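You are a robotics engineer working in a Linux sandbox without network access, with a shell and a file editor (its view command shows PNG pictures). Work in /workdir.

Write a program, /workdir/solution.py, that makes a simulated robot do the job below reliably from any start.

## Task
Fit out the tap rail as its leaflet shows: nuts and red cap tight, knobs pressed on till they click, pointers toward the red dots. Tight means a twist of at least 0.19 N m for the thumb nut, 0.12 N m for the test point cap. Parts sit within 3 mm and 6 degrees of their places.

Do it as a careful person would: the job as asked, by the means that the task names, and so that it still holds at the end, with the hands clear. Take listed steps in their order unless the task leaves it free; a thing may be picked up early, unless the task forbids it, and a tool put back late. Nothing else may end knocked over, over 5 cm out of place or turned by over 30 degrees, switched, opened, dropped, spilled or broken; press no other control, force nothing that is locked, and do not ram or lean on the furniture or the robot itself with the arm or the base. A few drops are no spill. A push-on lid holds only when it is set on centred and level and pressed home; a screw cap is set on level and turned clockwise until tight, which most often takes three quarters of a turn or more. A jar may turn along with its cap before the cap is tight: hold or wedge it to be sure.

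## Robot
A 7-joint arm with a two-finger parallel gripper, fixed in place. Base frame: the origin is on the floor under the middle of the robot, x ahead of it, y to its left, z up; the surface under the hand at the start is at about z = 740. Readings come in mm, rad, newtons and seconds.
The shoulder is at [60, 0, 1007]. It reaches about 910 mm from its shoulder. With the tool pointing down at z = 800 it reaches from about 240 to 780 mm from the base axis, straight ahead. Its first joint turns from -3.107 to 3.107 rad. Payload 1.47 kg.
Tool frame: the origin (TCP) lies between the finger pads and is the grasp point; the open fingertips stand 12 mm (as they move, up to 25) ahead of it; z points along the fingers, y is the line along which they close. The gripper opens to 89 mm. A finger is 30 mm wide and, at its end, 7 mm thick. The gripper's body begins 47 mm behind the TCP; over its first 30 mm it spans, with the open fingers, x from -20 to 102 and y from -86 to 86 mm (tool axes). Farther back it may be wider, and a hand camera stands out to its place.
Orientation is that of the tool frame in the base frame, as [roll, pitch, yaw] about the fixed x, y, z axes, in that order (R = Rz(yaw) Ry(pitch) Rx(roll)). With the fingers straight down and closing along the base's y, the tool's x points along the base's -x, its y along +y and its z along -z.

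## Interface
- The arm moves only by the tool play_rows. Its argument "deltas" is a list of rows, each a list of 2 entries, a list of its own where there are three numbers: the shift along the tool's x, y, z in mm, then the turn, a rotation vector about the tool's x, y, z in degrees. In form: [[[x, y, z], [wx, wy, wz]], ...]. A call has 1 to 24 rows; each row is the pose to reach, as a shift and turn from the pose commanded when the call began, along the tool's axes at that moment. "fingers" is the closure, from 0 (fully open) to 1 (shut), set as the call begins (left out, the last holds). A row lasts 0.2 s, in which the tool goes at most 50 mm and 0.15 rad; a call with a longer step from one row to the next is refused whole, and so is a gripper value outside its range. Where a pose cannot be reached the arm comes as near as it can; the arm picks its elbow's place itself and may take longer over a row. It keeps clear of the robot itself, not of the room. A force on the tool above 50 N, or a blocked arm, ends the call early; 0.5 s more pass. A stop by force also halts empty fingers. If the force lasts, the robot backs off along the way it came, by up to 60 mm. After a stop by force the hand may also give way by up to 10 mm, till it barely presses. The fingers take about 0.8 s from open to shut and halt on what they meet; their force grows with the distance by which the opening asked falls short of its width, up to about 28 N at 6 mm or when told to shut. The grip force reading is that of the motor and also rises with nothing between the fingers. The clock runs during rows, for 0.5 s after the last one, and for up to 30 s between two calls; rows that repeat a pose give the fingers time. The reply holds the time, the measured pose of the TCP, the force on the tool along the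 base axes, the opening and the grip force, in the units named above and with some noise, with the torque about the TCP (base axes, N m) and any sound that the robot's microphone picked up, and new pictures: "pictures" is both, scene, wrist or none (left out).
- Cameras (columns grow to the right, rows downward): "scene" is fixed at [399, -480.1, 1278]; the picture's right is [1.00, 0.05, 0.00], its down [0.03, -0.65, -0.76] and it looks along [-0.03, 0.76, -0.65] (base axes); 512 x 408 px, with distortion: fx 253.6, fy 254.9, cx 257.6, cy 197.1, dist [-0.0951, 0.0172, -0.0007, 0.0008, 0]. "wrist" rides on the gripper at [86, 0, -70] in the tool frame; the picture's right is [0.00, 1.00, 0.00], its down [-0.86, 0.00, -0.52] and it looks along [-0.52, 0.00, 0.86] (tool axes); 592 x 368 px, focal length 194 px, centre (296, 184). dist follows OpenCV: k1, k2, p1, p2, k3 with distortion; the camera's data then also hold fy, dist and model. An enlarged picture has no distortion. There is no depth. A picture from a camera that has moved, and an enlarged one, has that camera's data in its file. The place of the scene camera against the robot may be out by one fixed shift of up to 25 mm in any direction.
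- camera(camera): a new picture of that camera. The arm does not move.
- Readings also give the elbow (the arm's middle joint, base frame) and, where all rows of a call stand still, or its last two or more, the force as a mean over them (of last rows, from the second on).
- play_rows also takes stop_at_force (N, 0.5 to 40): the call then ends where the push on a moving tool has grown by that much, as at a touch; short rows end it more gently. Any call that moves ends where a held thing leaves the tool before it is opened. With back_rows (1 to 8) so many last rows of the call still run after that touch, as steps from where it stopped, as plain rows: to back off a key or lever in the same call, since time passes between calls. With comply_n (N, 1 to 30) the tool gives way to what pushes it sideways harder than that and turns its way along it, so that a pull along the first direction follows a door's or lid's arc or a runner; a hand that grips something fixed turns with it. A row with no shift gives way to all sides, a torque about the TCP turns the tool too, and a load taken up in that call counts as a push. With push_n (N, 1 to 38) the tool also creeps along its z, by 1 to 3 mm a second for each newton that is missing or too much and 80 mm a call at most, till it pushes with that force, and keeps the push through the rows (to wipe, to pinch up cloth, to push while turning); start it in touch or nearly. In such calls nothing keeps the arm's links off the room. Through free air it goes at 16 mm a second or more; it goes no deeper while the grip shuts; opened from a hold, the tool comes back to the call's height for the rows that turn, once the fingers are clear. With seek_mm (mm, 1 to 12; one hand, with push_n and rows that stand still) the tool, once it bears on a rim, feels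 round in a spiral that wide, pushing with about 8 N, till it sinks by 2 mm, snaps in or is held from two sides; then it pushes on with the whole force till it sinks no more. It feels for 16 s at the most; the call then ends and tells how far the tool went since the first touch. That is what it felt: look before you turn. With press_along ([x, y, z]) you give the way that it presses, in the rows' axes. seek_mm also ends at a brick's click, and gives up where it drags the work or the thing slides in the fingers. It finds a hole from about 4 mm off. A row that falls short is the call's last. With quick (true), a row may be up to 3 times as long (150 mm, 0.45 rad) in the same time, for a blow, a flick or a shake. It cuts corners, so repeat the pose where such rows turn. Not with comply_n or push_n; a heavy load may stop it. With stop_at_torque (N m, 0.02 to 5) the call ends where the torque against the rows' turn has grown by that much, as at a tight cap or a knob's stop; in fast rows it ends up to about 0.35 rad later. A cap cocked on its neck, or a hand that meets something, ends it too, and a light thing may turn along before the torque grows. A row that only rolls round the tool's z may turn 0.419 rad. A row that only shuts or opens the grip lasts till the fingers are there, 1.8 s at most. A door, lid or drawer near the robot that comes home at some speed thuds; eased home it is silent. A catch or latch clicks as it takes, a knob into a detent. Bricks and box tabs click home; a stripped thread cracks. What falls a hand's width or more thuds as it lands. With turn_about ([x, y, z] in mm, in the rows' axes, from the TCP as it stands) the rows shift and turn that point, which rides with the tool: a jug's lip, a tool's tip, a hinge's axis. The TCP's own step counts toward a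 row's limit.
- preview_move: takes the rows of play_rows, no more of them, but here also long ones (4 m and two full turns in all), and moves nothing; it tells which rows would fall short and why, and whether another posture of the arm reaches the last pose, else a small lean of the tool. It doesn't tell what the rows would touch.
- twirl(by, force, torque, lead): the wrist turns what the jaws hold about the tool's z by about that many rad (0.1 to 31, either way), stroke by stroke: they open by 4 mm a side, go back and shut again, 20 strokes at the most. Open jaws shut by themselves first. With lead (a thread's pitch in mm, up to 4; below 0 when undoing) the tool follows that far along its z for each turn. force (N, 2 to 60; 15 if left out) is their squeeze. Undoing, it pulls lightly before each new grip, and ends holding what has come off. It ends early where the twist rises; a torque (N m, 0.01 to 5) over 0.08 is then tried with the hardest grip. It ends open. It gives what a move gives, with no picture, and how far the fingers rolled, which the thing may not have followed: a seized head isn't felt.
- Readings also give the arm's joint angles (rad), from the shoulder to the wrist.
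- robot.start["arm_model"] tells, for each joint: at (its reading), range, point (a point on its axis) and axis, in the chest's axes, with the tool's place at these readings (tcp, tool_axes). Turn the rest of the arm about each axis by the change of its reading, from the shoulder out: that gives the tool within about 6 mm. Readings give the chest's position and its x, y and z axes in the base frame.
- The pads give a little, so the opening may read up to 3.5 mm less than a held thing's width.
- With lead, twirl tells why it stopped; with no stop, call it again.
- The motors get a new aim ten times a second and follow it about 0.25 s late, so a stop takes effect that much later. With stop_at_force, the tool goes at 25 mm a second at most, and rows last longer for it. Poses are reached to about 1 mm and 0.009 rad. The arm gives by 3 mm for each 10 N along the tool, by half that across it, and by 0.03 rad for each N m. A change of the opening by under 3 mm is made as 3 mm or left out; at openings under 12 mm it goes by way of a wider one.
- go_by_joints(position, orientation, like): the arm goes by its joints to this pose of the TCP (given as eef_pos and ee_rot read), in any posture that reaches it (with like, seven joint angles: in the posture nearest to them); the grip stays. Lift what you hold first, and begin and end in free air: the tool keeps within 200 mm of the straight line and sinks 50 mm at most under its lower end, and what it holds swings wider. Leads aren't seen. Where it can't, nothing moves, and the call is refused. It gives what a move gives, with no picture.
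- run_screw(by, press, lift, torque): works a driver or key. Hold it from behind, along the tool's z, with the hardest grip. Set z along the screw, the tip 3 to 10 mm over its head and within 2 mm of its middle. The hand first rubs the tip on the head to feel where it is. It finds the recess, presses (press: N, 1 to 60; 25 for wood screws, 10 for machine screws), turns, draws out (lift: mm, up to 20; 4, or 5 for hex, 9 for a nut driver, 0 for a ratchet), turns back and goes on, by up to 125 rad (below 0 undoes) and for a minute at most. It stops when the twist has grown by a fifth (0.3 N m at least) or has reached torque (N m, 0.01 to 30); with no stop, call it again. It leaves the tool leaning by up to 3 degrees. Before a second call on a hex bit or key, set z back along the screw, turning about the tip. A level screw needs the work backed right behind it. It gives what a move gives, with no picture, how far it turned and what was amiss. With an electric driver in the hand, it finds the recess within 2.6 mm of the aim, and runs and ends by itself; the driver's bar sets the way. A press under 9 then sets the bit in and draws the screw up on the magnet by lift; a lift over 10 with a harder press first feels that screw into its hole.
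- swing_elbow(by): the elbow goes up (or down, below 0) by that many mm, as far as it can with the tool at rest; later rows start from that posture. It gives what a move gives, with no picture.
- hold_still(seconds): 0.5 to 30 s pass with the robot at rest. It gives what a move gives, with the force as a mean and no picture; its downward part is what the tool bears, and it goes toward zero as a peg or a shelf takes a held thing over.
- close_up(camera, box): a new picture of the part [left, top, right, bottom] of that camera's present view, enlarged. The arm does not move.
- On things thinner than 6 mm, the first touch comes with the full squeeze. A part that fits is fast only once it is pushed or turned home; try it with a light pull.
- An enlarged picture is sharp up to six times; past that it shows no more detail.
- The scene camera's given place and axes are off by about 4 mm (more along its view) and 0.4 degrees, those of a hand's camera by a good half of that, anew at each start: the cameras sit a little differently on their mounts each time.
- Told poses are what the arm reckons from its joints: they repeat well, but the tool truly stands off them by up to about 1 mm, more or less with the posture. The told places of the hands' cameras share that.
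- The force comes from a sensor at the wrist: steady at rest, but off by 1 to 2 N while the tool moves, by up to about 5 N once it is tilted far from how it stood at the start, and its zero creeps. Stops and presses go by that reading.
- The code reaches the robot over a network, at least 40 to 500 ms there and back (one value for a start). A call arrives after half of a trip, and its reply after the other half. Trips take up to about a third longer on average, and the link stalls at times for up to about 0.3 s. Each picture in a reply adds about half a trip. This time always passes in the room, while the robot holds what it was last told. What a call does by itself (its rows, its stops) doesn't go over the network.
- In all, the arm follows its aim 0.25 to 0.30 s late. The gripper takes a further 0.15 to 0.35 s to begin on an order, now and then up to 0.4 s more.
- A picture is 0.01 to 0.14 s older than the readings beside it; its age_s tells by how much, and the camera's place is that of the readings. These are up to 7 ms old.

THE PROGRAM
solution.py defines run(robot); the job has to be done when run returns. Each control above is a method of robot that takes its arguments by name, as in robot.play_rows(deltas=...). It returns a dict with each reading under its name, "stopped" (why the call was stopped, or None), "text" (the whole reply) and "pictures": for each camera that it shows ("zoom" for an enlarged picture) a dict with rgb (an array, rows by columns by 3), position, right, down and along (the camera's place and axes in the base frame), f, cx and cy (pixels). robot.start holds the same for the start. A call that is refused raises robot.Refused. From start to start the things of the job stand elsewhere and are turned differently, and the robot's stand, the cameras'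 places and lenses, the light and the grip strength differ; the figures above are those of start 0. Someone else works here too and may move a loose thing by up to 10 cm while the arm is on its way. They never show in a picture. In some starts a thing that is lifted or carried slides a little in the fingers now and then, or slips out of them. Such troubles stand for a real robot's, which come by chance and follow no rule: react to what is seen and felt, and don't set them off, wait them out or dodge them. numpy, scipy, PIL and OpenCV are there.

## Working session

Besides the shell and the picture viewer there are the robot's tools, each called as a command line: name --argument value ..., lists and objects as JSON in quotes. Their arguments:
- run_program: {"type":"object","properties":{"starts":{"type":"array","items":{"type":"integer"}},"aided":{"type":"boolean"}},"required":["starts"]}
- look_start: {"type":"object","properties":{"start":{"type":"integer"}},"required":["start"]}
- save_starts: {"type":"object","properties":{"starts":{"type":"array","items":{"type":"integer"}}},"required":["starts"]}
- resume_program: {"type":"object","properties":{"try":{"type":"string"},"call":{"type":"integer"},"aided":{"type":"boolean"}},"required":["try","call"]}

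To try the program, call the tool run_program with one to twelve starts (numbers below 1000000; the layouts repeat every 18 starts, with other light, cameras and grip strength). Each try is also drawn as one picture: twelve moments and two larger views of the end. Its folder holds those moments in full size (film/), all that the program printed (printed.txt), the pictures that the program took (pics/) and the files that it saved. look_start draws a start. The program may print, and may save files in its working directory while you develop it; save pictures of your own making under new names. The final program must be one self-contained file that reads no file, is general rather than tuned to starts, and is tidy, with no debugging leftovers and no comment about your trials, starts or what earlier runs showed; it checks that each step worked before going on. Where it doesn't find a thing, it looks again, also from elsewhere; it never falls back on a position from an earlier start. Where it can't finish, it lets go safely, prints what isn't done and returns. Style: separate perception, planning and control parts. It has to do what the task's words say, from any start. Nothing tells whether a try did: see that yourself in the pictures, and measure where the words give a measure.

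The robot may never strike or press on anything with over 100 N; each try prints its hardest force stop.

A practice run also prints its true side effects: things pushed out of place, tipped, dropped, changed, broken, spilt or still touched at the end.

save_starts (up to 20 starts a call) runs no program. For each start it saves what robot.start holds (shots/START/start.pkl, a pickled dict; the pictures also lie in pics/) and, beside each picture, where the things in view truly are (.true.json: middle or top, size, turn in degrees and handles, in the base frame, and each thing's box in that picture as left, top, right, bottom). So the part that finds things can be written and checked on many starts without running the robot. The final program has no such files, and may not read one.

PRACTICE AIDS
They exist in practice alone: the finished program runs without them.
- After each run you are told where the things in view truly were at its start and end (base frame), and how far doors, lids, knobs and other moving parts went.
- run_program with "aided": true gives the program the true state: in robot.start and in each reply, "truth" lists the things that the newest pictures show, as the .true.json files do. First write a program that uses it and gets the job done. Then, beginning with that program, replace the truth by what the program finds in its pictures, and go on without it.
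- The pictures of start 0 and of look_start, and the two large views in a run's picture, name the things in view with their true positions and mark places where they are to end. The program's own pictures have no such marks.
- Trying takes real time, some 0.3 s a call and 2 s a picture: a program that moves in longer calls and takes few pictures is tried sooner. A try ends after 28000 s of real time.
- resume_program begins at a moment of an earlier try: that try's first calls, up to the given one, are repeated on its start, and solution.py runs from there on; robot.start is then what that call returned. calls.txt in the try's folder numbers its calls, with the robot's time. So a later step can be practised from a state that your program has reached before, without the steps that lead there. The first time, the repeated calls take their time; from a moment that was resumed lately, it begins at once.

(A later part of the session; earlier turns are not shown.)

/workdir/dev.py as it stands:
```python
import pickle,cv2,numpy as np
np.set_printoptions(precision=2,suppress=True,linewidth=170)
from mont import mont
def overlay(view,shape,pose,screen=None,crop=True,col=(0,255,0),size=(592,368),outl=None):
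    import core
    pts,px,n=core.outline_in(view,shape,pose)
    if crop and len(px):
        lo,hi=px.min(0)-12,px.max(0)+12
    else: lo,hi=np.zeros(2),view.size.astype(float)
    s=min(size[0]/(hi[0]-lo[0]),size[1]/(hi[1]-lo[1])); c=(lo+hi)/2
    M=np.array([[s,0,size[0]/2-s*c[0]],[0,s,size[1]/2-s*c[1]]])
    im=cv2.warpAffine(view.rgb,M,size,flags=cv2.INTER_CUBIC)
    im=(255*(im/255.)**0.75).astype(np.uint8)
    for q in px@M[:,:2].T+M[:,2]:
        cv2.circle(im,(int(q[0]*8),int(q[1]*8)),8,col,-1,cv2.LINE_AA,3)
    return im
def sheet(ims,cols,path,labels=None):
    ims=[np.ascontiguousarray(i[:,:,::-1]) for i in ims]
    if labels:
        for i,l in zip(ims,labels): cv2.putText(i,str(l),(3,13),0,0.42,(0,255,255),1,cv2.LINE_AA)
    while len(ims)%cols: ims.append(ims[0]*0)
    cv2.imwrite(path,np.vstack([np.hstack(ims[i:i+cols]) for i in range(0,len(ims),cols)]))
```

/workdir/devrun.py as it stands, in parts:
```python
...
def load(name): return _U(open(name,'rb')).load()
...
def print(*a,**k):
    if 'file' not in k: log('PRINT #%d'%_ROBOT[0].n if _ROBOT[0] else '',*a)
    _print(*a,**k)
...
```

```bash
cd /workdir; grep -n -B14 -A14 -m1 "force on the tool\b.*above\|221\|blocked" runs/037_start43/log.txt | cut -c1-230; echo ------; cat runs/038_start43/log.txt | cut -c1-230 | head -40
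```

```text
24-   press 26 over floor 1.05 left [0.03 0.66 1.22]
25-   sight_seated 0.77 [ 0.18  0.32 -0.85] 0.0
26-SEAT 2 seal at x = 0 on the rail call 127 t 268.5 real 502 j [ 0.14  0.4   0.02  1.92 -0.    0.83 -0.71]
27-   next_move seal direct tilt 0 -> 0 grip 18+14 lean 0 -> 0 clear 20.06 60.0
28-   look_at seal [465.15 147.95] -> 0.8 [-0.03  0.27  0.12] -0.0
29-   grasp gap 15.1 3.2 [ 0.24  0.   27.15] foot z 0.14
30-   sight_held 0.43 [-0.12 -0.68  0.07] 0.0 | free 0.49 [-1.7  -0.7   1.78] [-0.71 -0.44  0.  ]
31-   sight_pin [-0.61 -0.29 -0.72]
32-   feel met at [-0.51  0.1   4.08] [ 1.05 -0.09 -1.45] [ 0.   -0.07 -0.01]
33-   insert [-0.17 -0.63 16.18]
34-   feel met at [ 0.04 -0.01 18.34] [ 0.1  -0.04  0.13] [-0.01 -0.06 -0.01]
35-   press 26 over floor 1.74 left [ 2.1   1.56 -0.27]
36-    STOP #165 play_rows stopped in row 3: the force on the tool passed its limit at 56 N (the readings are from after the stop); the commanded pose is now the measured one
37-PRINT #165 seal at x = 0 on the rail: the arm did not arrive: stopped in row 3: the force on the tool passed its limit at 56 N (the readings are from after the stop); the commanded pose is now the measured one
38:    STOP #166 play_rows stopped in row 3: the force on the tool passed its limit at 221 N (the readings are from after the stop); the commanded pose is now the measured one
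39-PRINT #166 seal at x = 0 on the rail: the arm did not arrive: stopped in row 3: the force on the tool passed its limit at 221 N (the readings are from after the stop); the commanded pose is now the measured one
40-   sight_seated 0.76 [ 0.24  0.4  -0.64] 0.0
41-   feel met at [-0.16 -0.41  2.84] [ 0.33 -0.02  0.32] [-0.01 -0.02  0.  ]
42-   press 26 over floor 1.44 left [0.23 0.58 2.32]
43-   sight_seated 0.77 [ 0.22  0.34 -0.17] 0.0
44-SEAT 3 seal at x = 70 on the rail call 184 t 347.2 real 594 j [ 0.02  0.38  0.    1.96  0.01  0.81 -0.85]
45-   next_move seal direct tilt 0 -> 0 grip 18+14 lean 0 -> 0 clear 12.05 60.0
46-   look_at seal [527.32 216.69] -> 0.8 [-0.11  0.55 -0.14] 0.0
47-   grasp gap 16.5 1.3 [ 0.51  0.   28.33] foot z -1.04
48-   sight_held 0.55 [-0.17 -0.02  0.12] -0.0 | free 0.63 [-2.24 -0.05  2.34] [ 0.34 -0.96 -0.  ]
49-   sight_pin [-0.25  0.22  0.11]
50-   insert [-0.4   0.19 -3.39]
51-   feel met at [-0.15 -0.02 15.81] [-0.45 -0.27  0.56] [ 0.04 -0.08 -0.01]
52-   press 26 over floor 0.81 left [-0.45  0.23  0.66]
------
start [-0.2   0.13 65.67] gap 8.7 24.2 F [1.7 1.6 0. ] [-0.01  0.02 -0.01] yaw 140.0 [-0.01  0.   -1.  ]
0 [-0.2   0.13 65.67] gap 8.7 24.3 F [ 0.   2.5 -1.3] [ 0.14 -0.07 -0.01] yaw 140.0 [-0.01  0.   -1.  ]
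1 [-0.2   0.23 65.67] gap 8.7 23.8 F [ 0.5  2.7 -3.1] [ 0.11  0.   -0.01] yaw 140.0 [-0.01  0.   -1.  ]
2 [-0.2   0.23 65.67] gap 8.7 24.5 F [ 2.3  2.8 -5.8] [ 0.01 -0.05 -0.06] yaw 140.0 [-0.01  0.   -1.  ]
3 [-0.2   0.23 65.67] gap 8.7 24.2 F [ 2.9  2.7 -7.8] [ 0.   -0.27  0.01] yaw 140.0 [-0.01  0.   -1.  ]
4 [-0.2   0.23 65.67] gap 8.7 23.8 F [ 3.3  2.8 -8.3] [-0.09 -0.19  0.  ] yaw 140.0 [-0.01  0.   -1.  ]
5 [-0.2   0.23 65.67] gap 8.7 23.9 F [  4.2   3.1 -10.5] [-0.08 -0.27  0.01] yaw 140.0 [-0.01  0.   -1.  ]
6 [-0.2   0.23 65.67] gap 8.7 24.1 F [  4.7   2.9 -11.8] [-0.05 -0.28  0.04] yaw 140.0 [-0.01  0.   -1.  ]
7 [-0.2   0.23 65.67] gap 8.7 23.9 F [  6.    2.9 -13.7] [-0.04 -0.21  0.04] yaw 140.0 [-0.01  0.   -1.  ]
8 [-0.2   0.23 65.67] gap 8.7 24.0 F [  6.7   3.1 -15.8] [-0.07 -0.33  0.04] yaw 140.0 [-0.01  0.   -1.  ]
9 [-0.2   0.23 65.67] gap 8.7 24.5 F [  8.3   3.1 -18.3] [-0.02 -0.39  0.03] yaw 140.0 [-0.01  0.   -1.  ]
10 [-0.2   0.23 65.67] gap 8.7 24.2 F [ 10.2   2.8 -20.1] [ 0.09 -0.3  -0.02] yaw 140.0 [-0.01  0.   -1.  ]
11 [-0.2   0.23 65.67] gap 8.7 24.1 F [ 10.5   3.  -21.4] [ 0.1  -0.22  0.01] yaw 140.0 [-0.01  0.   -1.  ]
open [-0.2   0.23 65.67] gap 23.5 0.1 F [-0.3  0.1  0.5] [-0.02 -0.06 -0.01] yaw 140.0 [-0.01  0.01 -1.  ]
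up [ 0.4   0.03 86.97] gap 23.5 0.0 F [-0.4 -0.1  0.2] [ 0.   -0.07  0.  ] yaw 140.0 [-0.01  0.01 -1.  ]
```

```bash
cd /workdir; sed -n 1,200p runs/037_start31/log.txt | cut -c1-200 | grep -n "SEAT [1-4] \|PRINT\|STOP\|press\|feel\|grasp\|insert" | head -90
```

```text
7:   grasp gap 22.8 27.3 [-0.26  0.   29.06] foot z -0.3
10:   feel met at [ 0.27 -0.31  2.55] [-0.26  0.11  0.12] [-0.04 -0.03  0.01]
11:   insert [-0.15 -0.27  4.45]
15:SEAT 1 seal at x = -70 on the rail call 89 t 213.9 real 326 j [ 0.27  0.42 -0.43  1.92  0.21  0.86  1.06]
18:   grasp gap 16.3 0.0 [-0.58  0.   28.89] foot z -1.6
20:PRINT #108 seal at x = -70 on the rail: the seal has moved in the fingers
29:PRINT #175 seal at x = -70 on the rail: the seal is not between the fingers
37:   grasp gap 16.7 0.8 [-0.13  0.   27.75] foot z -0.45
40:   feel met at [ 0.34 -0.35  2.07] [0.04 0.23 0.51] [-0.01  0.03 -0.01]
41:   insert [ 0.31  0.3  -1.93]
42:   feel met at [ 0.69 -0.15 17.94] [0.06 0.04 0.24] [0.02 0.03 0.01]
43:   press 26 over floor 2.34 left [0.26 0.24 0.44]
45:SEAT 2 seal at x = 0 on the rail call 248 t 474.0 real 621 j [ 0.42  0.47 -0.1   1.81  0.06  0.87 -0.58]
48:   grasp gap 16.7 1.2 [ 0.4   0.   27.98] foot z -0.68
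51:   feel met at [-0.33 -0.53  3.45] [ 0.77  0.04 -1.73] [ 0.01 -0.02  0.01]
52:   insert [ 0.63 -0.38 15.55]
53:   feel met at [-0.21  0.07 19.79] [-0.09 -0.04 -0.1 ] [ 0.02 -0.02  0.02]
54:   press 26 over floor 2.79 left [1.51 2.56 0.  ]
55:    STOP #289 play_rows stopped in row 2: the force on the tool passed its limit at 52 N (the readings are from after the stop); the commanded pose is now the measured one
56:PRINT #289 seal at x = 0 on the rail: the arm did not arrive: stopped in row 2: the force on the tool passed its limit at 52 N (the readings are from after the stop); the commanded pose is now the mea
57:    STOP #290 play_rows stopped in row 3: the force on the tool passed its limit at 66 N (the readings are from after the stop); the commanded pose is now the measured one
58:PRINT #290 seal at x = 0 on the rail: the arm did not arrive: stopped in row 3: the force on the tool passed its limit at 66 N (the readings are from after the stop); the commanded pose is now the mea
59:    STOP #291 play_rows stopped in row 3: the force on the tool passed its limit at 221 N (the readings are from after the stop); the commanded pose is now the measured one
60:PRINT #291 seal at x = 0 on the rail: the arm did not arrive: stopped in row 3: the force on the tool passed its limit at 221 N (the readings are from after the stop); the commanded pose is now the me
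62:   feel met at [-0.41 -0.83  4.39] [-0.4   0.11  0.69] [-0.03 -0.02  0.01]
63:   press 26 over floor 2.99 left [-0.6   0.61  1.59]
65:SEAT 3 seal at x = 70 on the rail call 310 t 558.6 real 714 j [ 0.26  0.41 -0.04  1.9   0.02  0.83 -0.68]
69:   grasp gap 16.3 1.4 [-0.48  0.   28.59] foot z -1.3
72:   feel met at [0.17 0.12 3.31] [ 0.14 -0.1  -0.63] [-0.02 -0.03 -0.01]
73:   insert [-0.14  0.06 15.41]
74:   feel met at [ 0.29  0.02 19.5 ] [ 0.06 -0.05  0.52] [-0.03  0.01  0.01]
75:   press 26 over floor 2.4 left [ 0.16 -0.45  0.82]
77:SEAT 4 tap at x = -70 on the rail call 363 t 637.4 real 807 j [ 0.3   0.39 -0.23  1.96  0.12  0.81 -0.87]
80:   grasp gap 8.0 27.6 [-0.91  0.   55.9 ] foot z -1.39
83:   feel met at [-0.23 -0.37  3.84] [-0.14  0.11  0.83] [-0.08 -0.02  0.02]
84:   insert [ 0.41 -0.52 -0.15]
89:   grasp gap 8.0 27.9 [-0.74  0.   55.93] foot z -1.42
92:   feel met at [-0.24 -0.03  4.06] [-0.09  0.02  1.1 ] [-0.08 -0.04  0.02]
93:   insert [ 0.17 -0.43  0.07]
98:   grasp gap 8.0 27.7 [ 0.28  0.   55.72] foot z -1.21
101:   feel met at [0.16 0.1  2.97] [0.37 0.11 1.2 ] [-0.08 -0.06  0.01]
102:   insert [-0.03 -0.01 -1.03]
107:   grasp gap 31.2 27.8 [ 0.11  0.   29.81] foot z -1.33
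110:   feel met at [0.36 0.03 4.13] [-0.11 -0.16  0.52] [-0.07 -0.03  0.01]
111:   insert [0.   0.24 0.13]
116:   grasp gap 30.8 27.6 [ 0.09  0.   30.52] foot z -2.04
117:    STOP #477 play_rows stopped in row 9: the held thing left the tool; the commanded pose is now the measured one
119:PRINT #477 spark switch at x = 0 on the rail: the arm did not arrive: stopped in row 9: the held thing left the tool; the commanded pose is now the measured one
127:PRINT #525 spark switch at x = 0 on the rail: a move was refused: row 1 steps farther than a row can; nothing moved
131:   grasp gap 30.8 28.2 [ 0.25  0.   29.64] foot z -1.17
134:   feel met at [-0.14  0.36  4.38] [-0.17  0.11  0.74] [-0.13 -0.03  0.02]
135:   insert [-0.27 -0.14  0.38]
141:   grasp gap 25.8 27.7 [-10.14   0.    31.72] foot z -0.15
142:   feel met at [ 0.37 -0.22  2.62] [-0.34 -0.32  0.6 ] [-0.1  -0.07  0.03]
147:   grasp gap 31.2 27.4 [-0.67  0.   28.71] foot z -0.23
150:   feel met at [ 0.76 -0.03  6.03] [-0.37  0.14  0.39] [-0.16  0.01  0.02]
151:   insert [0.03 0.81 2.03]
156:   grasp gap 54.0 28.0 [-5.08  0.   24.73] foot z -0.1
158:   feel met at [0.39 0.11 3.62] [-0.54  0.04  1.96] [-0.03  0.02  0.02]
159:   insert [-0.2   0.36 -0.36]
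164:   grasp gap 25.8 28.1 [ 0.    0.   29.87] foot z -1.18
167:   feel met at [ 0.14  0.26 10.14] [0.36 0.48 0.85] [-0.12  0.07  0.01]
168:   insert [-0.54  0.11  5.74]
177:   grasp gap 25.8 27.5 [-1.16  0.   29.48] foot z -0.78
180:   feel met at [0.22 0.45 1.91] [0.13 0.21 0.59] [-0.12  0.02  0.01]
181:   insert [-0.48  0.21  6.12]
190:   grasp gap 36.1 27.9 [-0.03  0.   27.34] foot z -0.78
193:   feel met at [0.64 0.43 4.33] [-0.3  -0.02  0.9 ] [-0.08  0.09  0.01]
194:   insert [-0.37  0.62  0.33]
199:   grasp gap 36.9 27.7 [-0.06  0.   27.31] foot z -0.75
```

```bash
cd /workdir; ls runs/037_start43; sed -n 140,170p runs/037_start43/calls.txt | cut -c1-260
```

```text
calls.txt
ck0.pkl
ck1.pkl
ck10.pkl
ck11.pkl
ck12.pkl
ck13.pkl
ck14.pkl
ck15.pkl
ck16.pkl
ck17.pkl
ck2.pkl
ck3.pkl
ck4.pkl
ck5.pkl
ck6.pkl
ck7.pkl
ck8.pkl
ck9.pkl
film
film.png
log.txt
pics
printed.txt
solution.py
views.pkl
140 288.5 s play_rows
141 288.6 s close_up
142 290.1 s play_rows
143 290.9 s play_rows
144 291.0 s close_up
145 293.0 s play_rows
146 294.2 s play_rows
147 296.0 s play_rows
148 297.2 s play_rows
149 298.4 s play_rows
150 299.2 s play_rows
151 300.6 s play_rows
152 301.9 s play_rows
153 304.0 s play_rows
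154 305.4 s play_rows
155 306.8 s play_rows
156 308.2 s play_rows
157 309.6 s play_rows
158 311.0 s play_rows
159 312.4 s play_rows
160 313.8 s play_rows
161 315.2 s play_rows
162 316.6 s play_rows
163 318.0 s play_rows
164 319.6 s play_rows
165 321.1 s play_rows
166 322.5 s play_rows
167 324.6 s play_rows
168 325.4 s play_rows
169 327.0 s play_rows
170 327.1 s close_up
```

```bash
cd /workdir; sed -n 112,150p runs/037_start31/log.txt | cut -c1-220; echo; sed -n 14,38p runs/037_start31/log.txt | cut -c1-220
```

```text
   sight_seated 0.71 [ 0.01  0.14 -0.17] -0.09
SEAT 8 spark switch at x = 0 on the rail call 465 t 792.5 real 977 j [ 0.47  0.44 -0.16  1.78  0.08  0.94  0.29]
   next_move spark switch direct tilt 0 -> 0 grip 31+14 lean 0 -> 0 clear 60.0 -6.22
   look_at spark switch [ 734.27 -199.67] -> 0.78 [ 0.07 -0.32  0.08] -0.61
   grasp gap 30.8 27.6 [ 0.09  0.   30.52] foot z -2.04
    STOP #477 play_rows stopped in row 9: the held thing left the tool; the commanded pose is now the measured one
    HEARD #477 thud
PRINT #477 spark switch at x = 0 on the rail: the arm did not arrive: stopped in row 9: the held thing left the tool; the commanded pose is now the measured one
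   holds_something False 0.0
   examine #495 spark switch [714.35 -77.52] -> 0.73 [715.01 -79.95 746.85] axis [-0.  0.  1.]
   sight_seated 0.1 [-0.   -0.01  0.34] -2.85
   examine #511 spark switch [714.8  -79.57] -> 0.73 [714.85 -79.89 746.7 ] axis [-0. -0.  1.]
   examine #523 spark switch [751.79 -35.59] -> 0.75 [752.14 -36.21 746.86] axis [-0. -0.  1.]
   next_move spark switch direct tilt 0 -> 0 grip 31+14 lean 0 -> 0 clear 2.47 6.38
    REFUSED play_rows row 1 steps farther than a row can; nothing moved
PRINT #525 spark switch at x = 0 on the rail: a move was refused: row 1 steps farther than a row can; nothing moved
   sight_seated 0.11 [0.05 0.   0.24] -2.68
   next_move spark switch direct tilt 0 -> 0 grip 31+14 lean 0 -> 0 clear 2.47 6.38
   look_at spark switch [752.14 -36.21] -> 0.76 [-0.04 -0.22  0.87] 0.35
   grasp gap 30.8 28.2 [ 0.25  0.   29.64] foot z -1.17
   sight_held 0.55 [ 0.12 -0.04  0.17] 0.55 | free 0.59 [-0.66  0.    1.02] [-0.11 -0.12 -0.71]
   sight_pin [-0.11  0.03 -0.6 ]
   feel met at [-0.14  0.36  4.38] [-0.17  0.11  0.74] [-0.13 -0.03  0.02]
   insert [-0.27 -0.14  0.38]
   sight_seated 0.7 [-0.2   0.08  0.36] 0.22
SEAT 9 spark switch at x = 70 on the rail call 554 t 1007.0 real 1622 j [ 0.28  0.37 -0.07  1.88  0.03  0.9   0.19]
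   examine #567 spark switch [715.48 -79.91] -> 0.73 [714.9  -79.67 746.76] axis [-0. -0.  1.]
   next_move spark switch RELOCATE to [ 423.36 -139.79  741.3 ] tilt 0 -> 0 grip 26+12 lean 14 -> 14 clear 3.89 38.08
   look_at spark switch [714.9  -79.67] -> 0.78 [ 0.25 -0.92  1.65] 0.16
   grasp gap 25.8 27.7 [-10.14   0.    31.72] foot z -0.15
   feel met at [ 0.37 -0.22  2.62] [-0.34 -0.32  0.6 ] [-0.1  -0.07  0.03]
   put_down #585
   examine #598 spark switch [ 423.78 -139.49] -> 0.77 [ 423.43 -139.07  746.8 ] axis [ 0. -0.  1.]
   next_move spark switch direct tilt 0 -> 0 grip 31+14 lean 0 -> 0 clear 26.44 25.26
   look_at spark switch [ 423.43 -139.07] -> 0.82 [0.95 0.28 0.73] -0.17
   grasp gap 31.2 27.4 [-0.67  0.   28.71] foot z -0.23
   sight_held 0.34 [ 1.26 -0.14  0.1 ] -0.6 | free 0.6 [-1.    0.02  3.08] [ 0.13  0.3  -0.01]
   sight_pin [-0.13 -0.23 -0.04]
   feel met at [ 0.76 -0.03  6.03] [-0.37  0.14  0.39] [-0.16  0.01  0.02]

   sight_seated 0.72 [-0.07  0.18  1.  ] 0.0
SEAT 1 seal at x = -70 on the rail call 89 t 213.9 real 326 j [ 0.27  0.42 -0.43  1.92  0.21  0.86  1.06]
   next_move seal direct tilt 0 -> 0 grip 18+14 lean 0 -> 0 clear 4.19 60.0
   look_at seal [653.55 293.66] -> 0.78 [-0.14 -0.44 -0.11] 0.0
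   grasp gap 16.3 0.0 [-0.58  0.   28.89] foot z -1.6
   sight_held 0.11 [-0.27  0.18  0.02] -0.0 | free 0.12 [-1.08  0.17  1.42] [-0.51  2.34 -0.01]
PRINT #108 seal at x = -70 on the rail: the seal has moved in the fingers
   holds_something False 16.3
   examine #127 seal [652.73 293.16] -> 0.75 [653.03 293.78 744.67] axis [-0. -0.  1.]
   sight_seated 0.18 [-0.07  0.   -5.52] 0.0
   examine #143 seal [420.46 276.19] -> 0.77 [420.83 275.87 744.87] axis [ 0. -0.  1.]
   examine #155 seal [637.82 330.77] -> 0.76 [637.52 331.16 744.79] axis [ 0. -0.  1.]
   examine #167 seal [653.  293.9] -> 0.75 [652.94 293.85 745.21] axis [-0. -0.  1.]
   next_move seal direct tilt 0 -> 0 grip 18+14 lean 0 -> 0 clear 11.49 60.0
   look_at seal [420.83 275.87] -> 0.79 [0.09 0.39 0.14] -0.0
PRINT #175 seal at x = -70 on the rail: the seal is not between the fingers
   sight_seated 0.18 [-0.08  0.   -6.  ] 0.0
   examine #191 seal [420.92 276.25] -> 0.05 [415.66 267.3  748.11] axis [-1.    0.06 -0.06]
   next_move seal direct tilt 0 -> 0 grip 18+14 lean 0 -> 0 clear 11.15 60.0
   look_at seal [420.92 276.25] -> GONE
   examine #208 seal [410.89 177.58] -> 0.78 [410.8  176.57 744.18] axis [ 0. -0.  1.]
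   next_move seal direct tilt 0 -> 0 grip 18+14 lean 0 -> 0 clear 14.73 60.0
   look_at seal [410.8  176.57] -> 0.78 [-0.01  0.12  0.7 ] -0.0
   grasp gap 16.7 0.8 [-0.13  0.   27.75] foot z -0.45
   sight_held 0.65 [0.3  0.09 0.08] 0.0 | free 0.69 [-1.23  0.03  1.51] [ 0.06 -1.73  0.  ]
```

```bash
cd /workdir; grep -n -B6 -A6 "PRINT" runs/037_start44/log.txt | cut -c1-200 | head -80; cat tmp/pv.py tmp/show.py
```

```text
28-   feel met at [ 0.08  0.1  20.51] [-0.08 -0.15  0.49] [ 0.02  0.05 -0.01]
29-   press 26 over floor 2.91 left [0.22 0.55 0.59]
30-   sight_seated 0.72 [ 0.02  0.14 -0.45] 0.0
31-SEAT 2 seal at x = 0 on the rail call 148 t 320.4 real 539 j [ 0.16  0.44  0.1   1.87 -0.06  0.85 -0.59]
32-   next_move seal direct tilt 0 -> 0 grip 18+14 lean 0 -> 0 clear 40.37 60.0
33-   look_at seal [404.93  36.87] -> 0.83 [-0.98  0.35 -0.02] -0.0
34:PRINT #156 seal at x = 0 on the rail: the seal is not between the fingers
35-   next_move seal direct tilt 0 -> 0 grip 18+14 lean 0 -> 0 clear 60.0 30.97
36-   look_at seal [441.93 309.05] -> 0.83 [ 0.01 -0.31  0.08] 0.0
37-   grasp gap 16.4 1.0 [ 0.68  0.   28.06] foot z -0.77
38-   sight_held 0.62 [ 0.03 -0.5   0.1 ] 0.0 | free 0.71 [-2.37 -0.42  2.46] [ 0.25 -1.9  -0.  ]
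39-   sight_pin [-0.43 -0.49 -0.73]
40-   feel met at [ 0.04 -0.31  3.92] [ 0.61  0.41 -0.59] [ 0.03  0.02 -0.01]
41-   insert [ 0.28 -0.08 16.02]
42-   feel met at [-0.36 -0.36 20.14] [ 0.06 -0.13 -0.08] [ 0.03  0.02 -0.01]
43-    STOP #191 play_rows stopped in row 5: the held thing left the tool; the commanded pose is now the measured one
44-   press 26 over floor 10.54 left [-0.04 -0.03  0.12]
45-   press 43 over floor 0.64 left [-0.14  0.17  1.02]
46-    STOP #203 play_rows stopped in row 2: the held thing left the tool; the commanded pose is now the measured one
47:PRINT #203 seal at x = 0 on the rail: the arm did not arrive: stopped in row 2: the held thing left the tool; the commanded pose is now the measured one
48-   sight_seated 0.73 [-0.01  0.08 -0.53] 0.0
49-   feel met at [-0.16 -0.56  4.54] [-0.36  0.1   0.68] [ 0.02  0.04 -0.01]
50-   press 26 over floor 3.24 left [-0.16  0.2   0.08]
51-   sight_seated 0.73 [ 0.1   0.26 -0.44] 0.0
52-SEAT 3 seal at x = 70 on the rail call 220 t 428.1 real 658 j [-0.01  0.39  0.13  1.95 -0.07  0.81 -0.72]
53-   next_move seal direct tilt 0 -> 0 grip 18+14 lean 0 -> 0 clear 40.62 60.0
54-   look_at seal [403.95  37.22] -> GONE
55-   survey 0 knob 0.74 757,-232; knob 0.71 649,-235; knob 0.70 560,-212; control 0.91 713,118; seal 0.86 349,-11; spark s 0.83 468,-223; thumb n 0.81 708,311; thumb n 0.80 478,66; bezel 0.79 514,-77
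56-   next_move seal direct tilt 0 -> 0 grip 18+14 lean 0 -> 0 clear 56.04 60.0
57:PRINT #243 seal at x = 70 on the rail: a pose is out of reach
58-   next_move seal direct tilt 0 -> 0 grip 18+14 lean 0 -> 0 clear 56.04 60.0
59:PRINT #243 seal at x = 70 on the rail: a pose is out of reach
60-   next_move seal direct tilt 0 -> 0 grip 18+14 lean 0 -> 0 clear 56.04 60.0
61:PRINT #243 seal at x = 70 on the rail: a pose is out of reach
62-   next_move seal direct tilt 0 -> 0 grip 18+14 lean 0 -> 0 clear 56.04 60.0
63:PRINT #243 seal at x = 70 on the rail: a pose is out of reach
64-   next_move seal direct tilt 0 -> 0 grip 18+14 lean 0 -> 0 clear 56.04 60.0
65:PRINT #243 seal at x = 70 on the rail: a pose is out of reach
66-   next_move seal direct tilt 0 -> 0 grip 18+14 lean 0 -> 0 clear 56.04 60.0
67:PRINT #243 seal at x = 70 on the rail: a pose is out of reach
68-   next_move seal direct tilt 0 -> 0 grip 18+14 lean 0 -> 0 clear 56.04 60.0
69:PRINT #243 seal at x = 70 on the rail: a pose is out of reach
70-   next_move seal direct tilt 0 -> 0 grip 18+14 lean 0 -> 0 clear 56.04 60.0
71:PRINT #243 seal at x = 70 on the rail: a pose is out of reach
72:PRINT #243 Stopped: the seal at x = 70 on the rail could not be fitted.
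73:PRINT #243 Not done: seal at x = 70 on the rail; tap at x = -70 on the rail; tap at x = 0 on the rail; tap at x = 70 on the rail; spark switch at x = -70 on the rail; spark switch at x = 0 on the r
from dev import *
import json,sys,solution
from solution import *
def fitter_of(run,i):
    solution._ROBOT[0]=object()
    return solution.load('/workdir/runs/%s/ck%d.pkl'%(run,i))[0]
import builtins; print=builtins.print
from tmp.pv import *
# usage: show.py cols run:lo-hi ...
ims=[];lab=[]
cols=int(sys.argv[1]); w=min(592,1970//cols)
for a in sys.argv[2:]:
    run,r=a.split(':'); V=views_of(run)
    for q in r.split(','):
        lo,hi=map(int,q.split('-')) if '-' in q else (int(q),int(q))
        for n in V:
            if lo<=n<=hi:
                im=cv2.resize(V[n].rgb,(w,w*368//592),interpolation=cv2.INTER_AREA)
                ims.append((255*(im/255.)**0.8).astype(np.uint8)); lab.append('%s %d'%(run.split('start')[1],n))
sheet(ims,cols,'tmp/a.png',lab)
```

```bash
cd /workdir; for f in runs/03[0-7]_start*/log.txt; do awk -v f=$(echo $f | cut -d/ -f2) '/^SEAT/{s=$3} s=="seal" && /grasp gap/{g=$3" "$4; getline; h=$2; printf "%s gap %s held %s", f, g, h; for(i=0;i<4;i++){getline; if($1=="insert"){printf " ins %s", $NF}; if($1=="PRINT"){printf " FAIL"; break}}; print ""}' $f; done | sort -k3 -n | awk '{print}' | column -c 200
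```

```text
bash: column: command not found
```

```bash
cd /workdir; for s in 36 37 33 41; do echo == $s; grep -n -B5 -A3 "PRINT" runs/037_start$s/log.txt | cut -c1-190 | head -64; done
```

```text
== 36
13-   twist 0.34
14-   sight_seated 0.7 [-0.08  0.22  0.54] 0.0
15-SEAT 1 seal at x = -70 on the rail call 88 t 216.0 real 425 j [ 0.08  0.48 -0.42  1.83  0.25  0.9   0.86]
16-   next_move seal direct tilt 0 -> 0 grip 18+14 lean 0 -> 0 clear 33.91 60.0
17-   look_at seal [474.63 177.02] -> 0.8 [-0.12 -0.01  0.11] 0.0
18:PRINT #97 seal at x = -70 on the rail: the seal is not between the fingers
19-   next_move seal direct tilt 0 -> 0 grip 18+14 lean 0 -> 0 clear 33.14 60.0
20-   look_at seal [474.51 177.01] -> GONE
21-   next_move seal direct tilt 0 -> 0 grip 18+14 lean 0 -> 0 clear 11.5 60.0
--
81-   next_move spark switch direct tilt 0 -> 0 grip 31+14 lean 0 -> 0 clear 60.0 60.0
82-   look_at spark switch [405.84  60.51] -> 0.8 [ 0.55 -0.35  0.04] 0.33
83-   grasp gap 30.8 28.1 [-0.04  0.   29.91] foot z -1.44
84-    STOP #309 play_rows stopped in row 9: the held thing left the tool; the commanded pose is now the measured one
85-    HEARD #309 thud
86:PRINT #309 spark switch at x = -70 on the rail: the arm did not arrive: stopped in row 9: the held thing left the tool; the commanded pose is now the measured one
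87-   holds_something False 0.0
88-   examine #327 spark switch [517.67  93.04] -> 0.72 [517.04  92.44 745.99] axis [-0. -0.  1.]
89-   sight_seated 0.08 [ 0.01 -0.01 34.88] 0.16
--
110-SEAT 9 spark switch at x = 70 on the rail call 418 t 825.3 real 1410 j [ 0.14  0.34 -0.13  1.94  0.06  0.87 -0.01]
111-   next_move spark switch direct tilt 0 -> 0 grip 31+14 lean 0 -> 0 clear 9.42 56.89
112-   look_at spark switch [ 692.05 -117.94] -> 0.78 [ 0.3  -0.86  1.1 ] 0.05
113-   grasp gap 30.8 28.1 [-0.67  0.   30.15] foot z -1.68
114-   sight_held 0.34 [1.84 0.07 0.06] 0.22 | free 0.61 [-0.19  0.24  3.06] [-1.27  0.8  -1.33]
115:PRINT #435 spark switch at x = 70 on the rail: the spark switch has moved in the fingers
116-   holds_something True 30.8
117-   feel met at [-0.16 -0.2   6.62] [0.32 0.11 0.39] [0.07 0.05 0.04]
118-   put_down #442
--
226-   sight_seated 0.62 [-0.06  0.26  1.54] -0.15
227-   feel met at [1.04 0.16 4.05] [0.02 0.14 1.  ] [0.06 0.01 0.03]
228-    HEARD #791 snap
229-   press 46 over floor 2.75 left [0.42 0.04 1.2 ]
230-   sight_seated 0.63 [-0.02  0.45  0.38] -0.53
231:PRINT #796 The tap rail is fitted out.
== 37
26-SEAT 2 seal at x = 0 on the rail call 130 t 276.8 real 516 j [ 0.31  0.42 -0.07  1.89  0.04  0.82 -0.65]
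27-   next_move seal direct tilt 0 -> 0 grip 18+14 lean 0 -> 0 clear 12.93 60.0
28-   look_at seal [522.01 163.82] -> 0.74 [-0.32 -0.5  -0.36] 0.0
29-   grasp gap 15.8 1.5 [-0.41  0.   27.97] foot z -0.68
30-   sight_held 0.43 [ 2.21 -0.67  0.08] 0.0 | free 0.57 [-0.76 -0.38  3.54] [1.24 0.12 0.  ]
31:PRINT #147 seal at x = 0 on the rail: the seal has moved in the fingers
32-   holds_something True 15.8
33-   feel met at [-0.08  0.18  2.5 ] [ 0.18 -0.1   0.  ] [-0.02 -0.03  0.  ]
34-   put_down #155
--
138-   next_move thumb nut direct tilt 0 -> 0 grip 26+14 lean 0 -> 0 clear 60.0 60.0
139-   look_at thumb nut [338.89 142.89] -> 0.8 [-0.17  0.45 -0.2 ] -0.0
140-   grasp gap 25.1 27.8 [-0.44  0.   28.83] foot z -0.14
141-    STOP #483 play_rows stopped in row 14: the held thing left the tool; the commanded pose is now the measured one
142-    HEARD #483 thud
143:PRINT #483 thumb nut at x = 122 on the rail: the arm did not arrive: stopped in row 14: the held thing left the tool; the commanded pose is now the measured one
144-   holds_something False 0.0
145-   examine #502 thumb nut [447.02 -41.91] -> 0.65 [437.96 -46.46 746.38] axis [-0.  0. -1.]
146-   sight_seated 0.05 [-0.09 -0.02 -3.02] 0.0
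147-   next_move thumb nut RELOCATE to [402.11 -88.2  753.78] tilt 180 -> 88 grip 26+14 lean 60 -> -32 clear 4.33 24.91
148-   look_at thumb nut [437.96 -46.46] -> 0.72 [-0.21  0.19  0.  ] -0.0
149-   grasp gap 25.1 28.4 [-6.03  0.   19.59] foot z 11.72
150:PRINT #517 thumb nut at x = 122 on the rail: a pose is out of reach
151-   holds_something True 25.1
152-   feel met at [ 0.22 -0.15  2.85] [-0.2  0.   0.5] [-0.03 -0.13 -0.13]
153-   examine #540 thumb nut [444.9  -43.77] -> 0.65 [437.87 -46.48 746.5 ] axis [-0.  0. -1.]
--
227-   sight_pin [ 0.07 -0.71 -0.84]
228-   feel met at [0.7  0.56 5.  ] [0.01 0.03 0.59] [-0.06 -0.07 -0.04]
229-   press 24 over floor -0.5 left [ 0.11  0.13 -0.11]
230-   insert [ 0.53 -1.    1.6 ]
231-   sight_seated 0.71 [-0.14 -0.2   1.59] -5.25
232:PRINT #819 knob at x = 0 on the rail: it does not point to its dot
233-   sight_seated 0.73 [-0.24 -0.17  1.52] -5.28
234-   grasp gap 33.3 27.9 [-0.08  0.   32.39] foot z 94.68
235-   sight_held 0.61 [-0.27 -0.11  0.14] -0.14 | free 0.63 [-0.44 -0.11  0.47] [-0.06  0.99  0.14]
--
253-   sight_seated 0.69 [-0.1  -0.01  0.59] 0.62
254-   feel met at [0.71 0.27 4.14] [-0.11 -0.26  0.84] [-0.03 -0.12 -0.05]
255-    HEARD #899 snap
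256-   press 46 over floor 2.84 left [ 0.49 -0.06  0.94]
257-   sight_seated 0.65 [-0.42  0.35 -0.6 ] 0.81
258:PRINT #905 The tap rail is fitted out.
== 33
99-   sight_seated 0.73 [-0.02  0.04  0.7 ] 0.07
100-SEAT 9 spark switch at x = 70 on the rail call 359 t 791.1 real 1030 j [ 0.38  0.41 -0.09  1.83  0.04  0.91  0.27]
101-   next_move spark switch direct tilt 0 -> 0 grip 31+14 lean 0 -> 0 clear 14.55 -14.78
102-   look_at spark switch [756.08 -75.01] -> 0.79 [0.18 0.15 0.05] 0.43
103-   feel met at [-0.06 -0.44  7.08] [ 0.17  0.02 -0.19] [ 0.01 -0.01  0.01]
104:PRINT #365 spark switch at x = 70 on the rail: the fingers met something over the spark switch
105-   examine #379 spark switch [756.26 -74.86] -> 0.79 [755.76 -75.07 746.45] axis [-0. -0.  1.]
106-   next_move spark switch direct tilt 0 -> 0 grip 31+14 lean 0 -> 0 clear 13.76 -14.9
107-   look_at spark switch [755.76 -75.07] -> 0.8 [0.26 0.04 0.59] 0.19
108-   feel met at [0.28 0.43 5.88] [-0.21  0.04  0.21] [ 0.04 -0.08  0.02]
109:PRINT #386 spark switch at x = 70 on the rail: the fingers met something over the spark switch
110-   examine #399 spark switch [756.02 -75.03] -> 0.79 [755.85 -75.08 745.94] axis [ 0. -0.  1.]
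111-   next_move spark switch direct tilt 0 -> 0 grip 31+14 lean 0 -> 0 clear 14.08 -14.72
112-   look_at spark switch [755.85 -75.08] -> 0.79 [0.33 0.03 1.13] 0.44
113-   feel met at [ 0.62 -0.15  4.38] [-0.24  0.09 -0.03] [ 0.03 -0.06  0.01]
114:PRINT #407 spark switch at x = 70 on the rail: the fingers met something over the spark switch
115-   examine #420 spark switch [756.18 -75.05] -> 0.79 [755.7  -74.67 746.  ] axis [ 0. -0.  1.]
116-   next_move spark switch direct tilt 0 -> 0 grip 31+14 lean 0 -> 0 clear 14.39 -14.83
117-   look_at spark switch [755.7  -74.67] -> 0.79 [ 0.38 -0.34  1.  ] 0.28
--
222-   sight_seated 0.74 [ 0.33 -0.    0.67] -1.19
223-   feel met at [-0.15 -0.16  4.39] [-0.13 -0.06  1.04] [ 0.03 -0.03  0.  ]
224-    HEARD #768 snap
225-   press 46 over floor 3.09 left [-0.03 -0.06  0.74]
226-   sight_seated 0.75 [ 0.1   0.22 -1.  ] -1.22
227:PRINT #773 The tap rail is fitted out.
== 41
154-   sight_seated 0.72 [-0.24 -0.22  0.27] -0.0
155-SEAT 14 bezel at x = 0 on the rail call 527 t 1251.6 real 1613 j [-1.25  0.42 -0.02  1.75  0.01  0.96 -0.57]
156-   next_move bezel direct tilt 0 -> 0 grip 37+12 lean 0 -> 0 clear 15.26 60.0
157-   look_at bezel [ 266.22 -417.45] -> 0.73 [ 1.36  0.36 -1.04] -0.0
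158-   feel met at [ 0.12 -0.31  3.56] [-0.01 -0.22  0.61] [ 0.   -0.11 -0.01]
159:PRINT #533 bezel at x = 0 on the rail: the fingers met something over the bezel
160-   examine #546 bezel [ 267.58 -417.09] -> 0.06 [ 282.   -409.9   759.02] axis [-0.38 -0.92 -0.05]
161-   examine #558 bezel [-102.71 -604.93] -> 0.74 [-103.31 -604.8   743.73] axis [0. 0. 1.]
162-   next_move bezel direct tilt 0 -> 0 grip 37+12 lean 0 -> 0 clear 26.14 9.65
--
219-   sight_pin [ 0.07  0.44 -0.13]
220-   feel met at [-0.17 -0.86  4.64] [-0.15  0.13  0.63] [ 0.02 -0.11 -0.01]
221-   press 24 over floor -0.96 left [ 0.05 -0.17  0.03]
222-   insert [ 0.47 -0.14  1.14]
223-   sight_seated 0.77 [0.21 0.13 1.01] 5.93
224:PRINT #765 knob at x = 70 on the rail: it does not point to its dot
225-   sight_seated 0.77 [ 0.25 -0.01  1.14] 6.15
226-   grasp gap 34.0 27.2 [ 0.66  0.   32.24] foot z 95.16
227-   sight_held 0.7 [-0.18 -0.04  0.07] -0.04 | free 0.72 [-0.16  0.01  0.19] [-0.13  0.64  0.04]
--
232-   sight_seated 0.78 [-0.12  0.08  1.29] 3.06
233-   feel met at [0.28 0.28 4.75] [-0.07  0.09  0.99] [-0.01 -0.15  0.  ]
234-    HEARD #804 snap
235-   press 46 over floor 3.25 left [0.23 0.79 2.69]
236-   sight_seated 0.77 [ 0.08  0.24 -0.95] 3.06
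237:PRINT #809 The tap rail is fitted out.
```

```bash
cd /workdir; ./py tmp/show.py 3 037_start33:360-380,420-428; for f in runs/03[0-7]_start*/log.txt; do awk -v f=$(echo $f | cut -d/ -f2) '/^SEAT/{s=$3} s=="seal" && /grasp gap/{g=$3" "$4; getline; h=$2; printf "%s %s h%s", substr(f,10), g, h; for(i=0;i<4;i++){getline; if($1=="insert"){printf " ins %s", $NF}; if($1=="PRINT"){printf " FAIL"; break}}; print ""}' $f; done | sort -k2 -n | paste - - - 
```

```text
47 14.3 0.0 h#216	34 14.7 3.4 h0.4 ins 16.35]	37 14.9 2.3 h0.38 ins 16.33]
33 15.1 3.4 h0.4 ins 16.38]	43 15.1 3.2 h0.43 ins 16.18]	47 15.2 2.2 hmet
27 15.3 2.9 h0.47 ins 14.23]	33 15.5 3.1 h0.46 ins 15.66]	37 15.5 3.1 h0.47 ins 15.07]
44 15.6 2.8 h0.53 ins 14.66]	37 15.8 1.5 h0.43 FAIL	30 16.0 1.2 h#204
36 16.1 1.1 h0.47 ins 14.72]	27 16.3 1.0 h0.61 ins ]	27 16.3 1.5 h0.53 ins 17.97]
30 16.3 1.3 h0.37 ins 14.75]	30 16.3 1.4 h0.42 ins -2.25]	31 16.3 0.0 h0.11 FAIL
31 16.3 1.4 h0.56 ins 15.41]	39 16.3 1.3 h0.55 ins 14.08]	39 16.3 1.5 h0.52 ins 13.83]
41 16.3 1.7 h0.72 ins 16.42]	41 16.3 2.4 h0.63 ins ]	44 16.4 1.0 h0.62 ins 16.02]
34 16.5 1.3 h0.51 ins 13.86]	34 16.5 1.7 h0.52 ins 15.52]	36 16.5 1.5 h0.59 ins -2.58]
43 16.5 1.3 h0.51 ins 15.24]	43 16.5 1.3 h0.55 ins -3.39]	47 16.5 1.8 h0.63 ins -1.94]
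33 16.6 1.6 h0.59 ins 15.57]	31 16.7 0.8 h0.65 ins -1.93]	31 16.7 1.2 h0.57 ins 15.55]
36 16.7 1.1 h0.63 ins 16.09]	39 16.7 1.0 h0.58 ins 15.33]	41 16.7 1.4 h#188
47 16.7 1.8 h0.64 ins -3.63]	37 16.8 1.0 h0.54 ins 12.89]	
```

View /workdir/tmp/a.png

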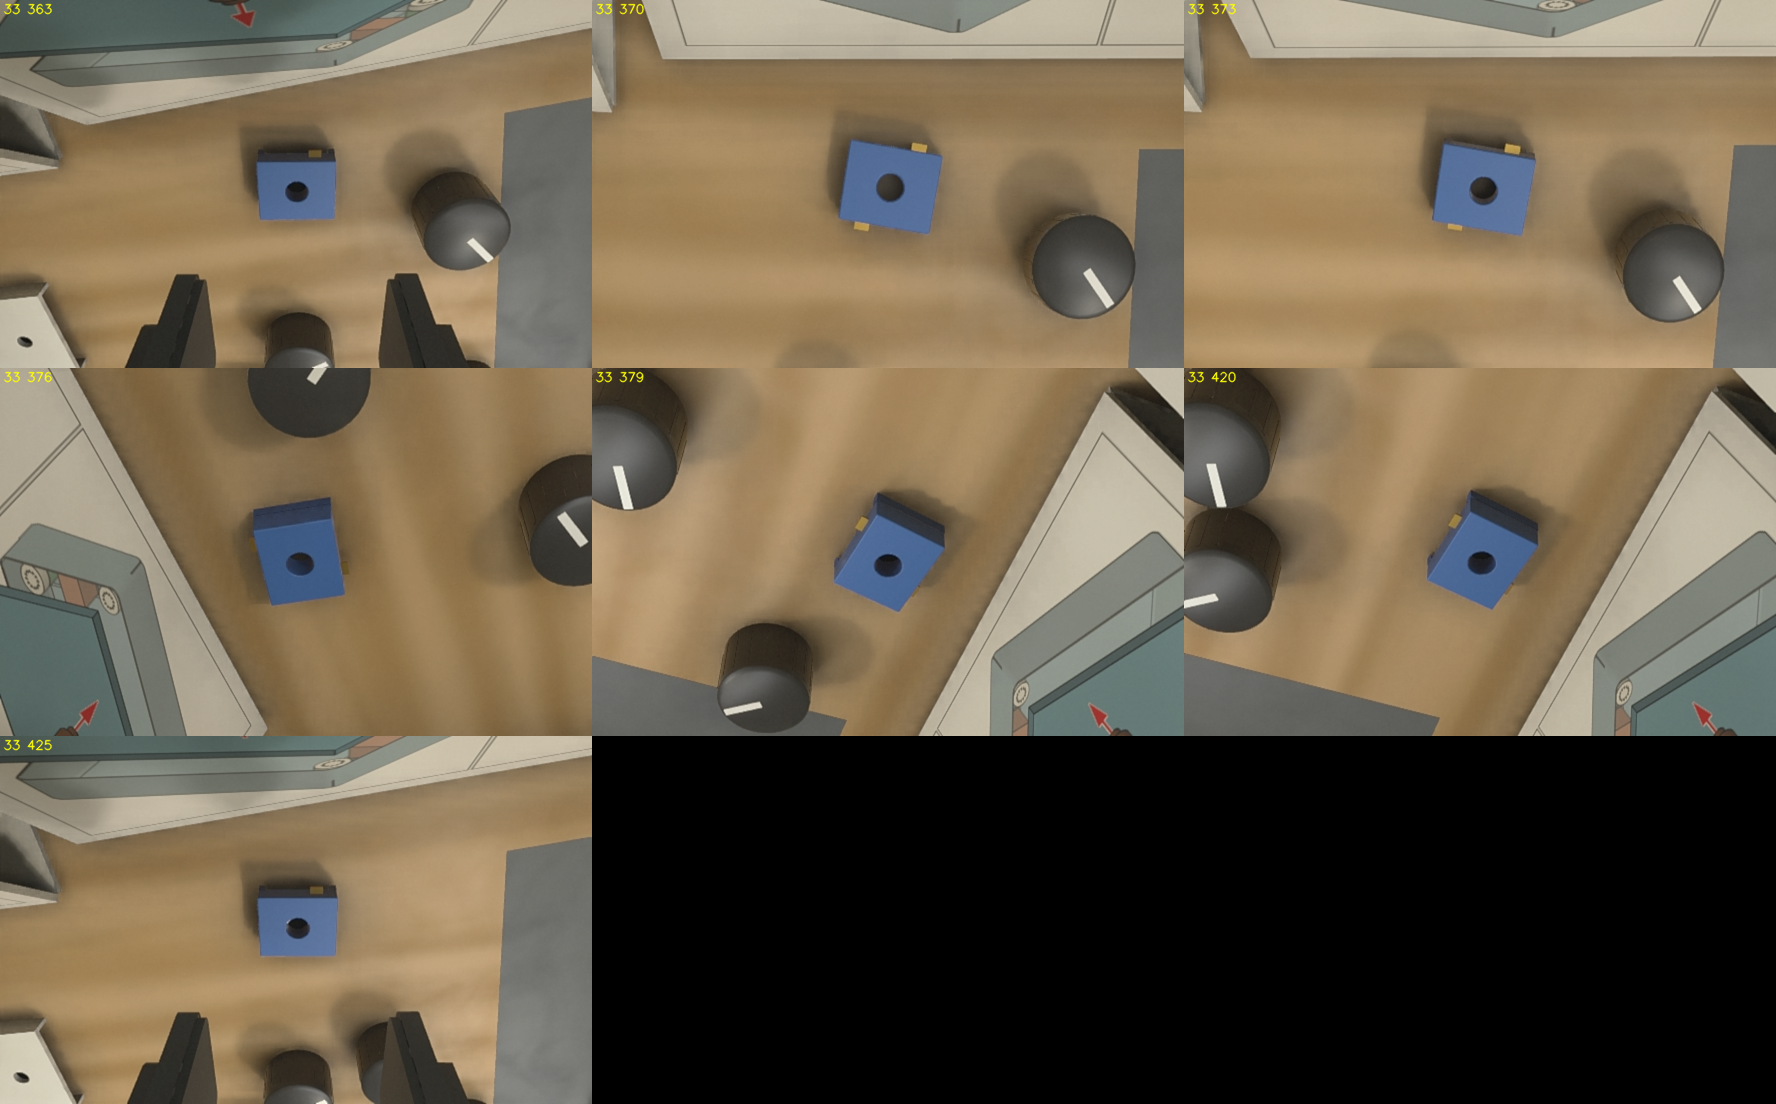

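```bash
cd /workdir; ls runs/037_start33/film shots/33 shots/33/pics; python3 - <<'E'
import json,glob
for s in range(18):
    f=glob.glob('shots/%d/pics/*scene*.true.json'%s)[0]
    T=json.load(open(f))
    T=T if isinstance(T,list) else T.get('things',T)
    print(s,[ {k:v for k,v in t.items() if k not in('box','name')} for t in T if 'leaflet' in t['name']], [t.get('middle') for t in T if t['name']=='tap rail'])
print(sorted(set(t['name'] for t in T)))
E
```

```text
runs/037_start33/film:
00_0s.png
01_39s.png
02_79s.png
03_156s.png
04_303s.png
05_424s.png
06_586s.png
07_809s.png
08_1219s.png
09_1496s.png
10_1755s.png
11_2010s.png

shots/33:
pics
start.pkl

shots/33/pics:
000_scene.json
000_scene.png
000_scene.true.json
000_wrist.json
000_wrist.png
000_wrist.true.json
0 [] []
1 [] []
2 [] []
3 [] []
4 [] []
5 [] []
6 [] []
7 [] []
8 [] []
9 [] []
10 [] []
11 [] []
12 [] []
13 [] []
14 [] []
15 [] []
16 [] []
17 [] []
['bezel', 'control knob', 'control panel', 'gas tap', 'spark switch', 'tap seal']
```

View /workdir/runs/037_start33/film.png

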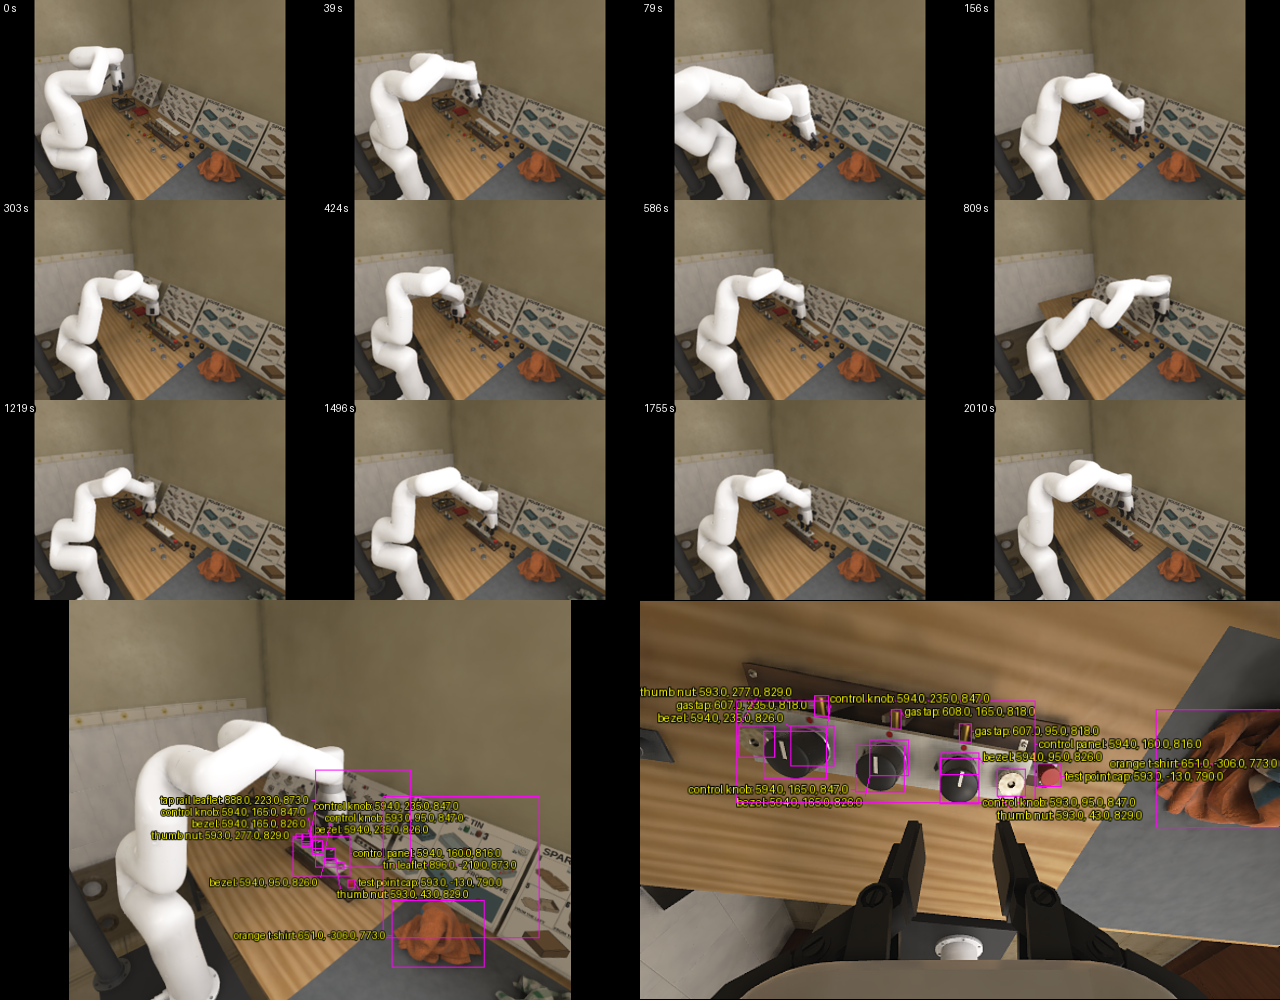

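```bash
cd /workdir; python3 - <<'E'
import json,glob,cv2,numpy as np
for s in (27,30,33,34):
    for f in glob.glob('shots/%d/pics/*.true.json'%s):
        T=json.load(open(f))
        T=T if isinstance(T,list) else T.get('things',T)
        print(s,f[-20:],[t for t in T if 'leaflet' in t['name']])
rows=[]
for s in (27,30,33,34,41,43):
    F=sorted(glob.glob('runs/037_start%d/film/*.png'%s))
    a,b=cv2.imread(F[0]),cv2.imread(F[-1])
    rows.append(np.hstack([a,b]))
print(a.shape)
cv2.imwrite('tmp/a.png',np.vstack([np.hstack(rows[i:i+2]) for i in (0,2,4)]))
E
```

```text
27 /000_wrist.true.json []
27 /000_scene.true.json []
30 /000_wrist.true.json []
30 /000_scene.true.json []
33 /000_wrist.true.json []
33 /000_scene.true.json []
34 /000_wrist.true.json []
34 /000_scene.true.json []
(400, 640, 3)
```

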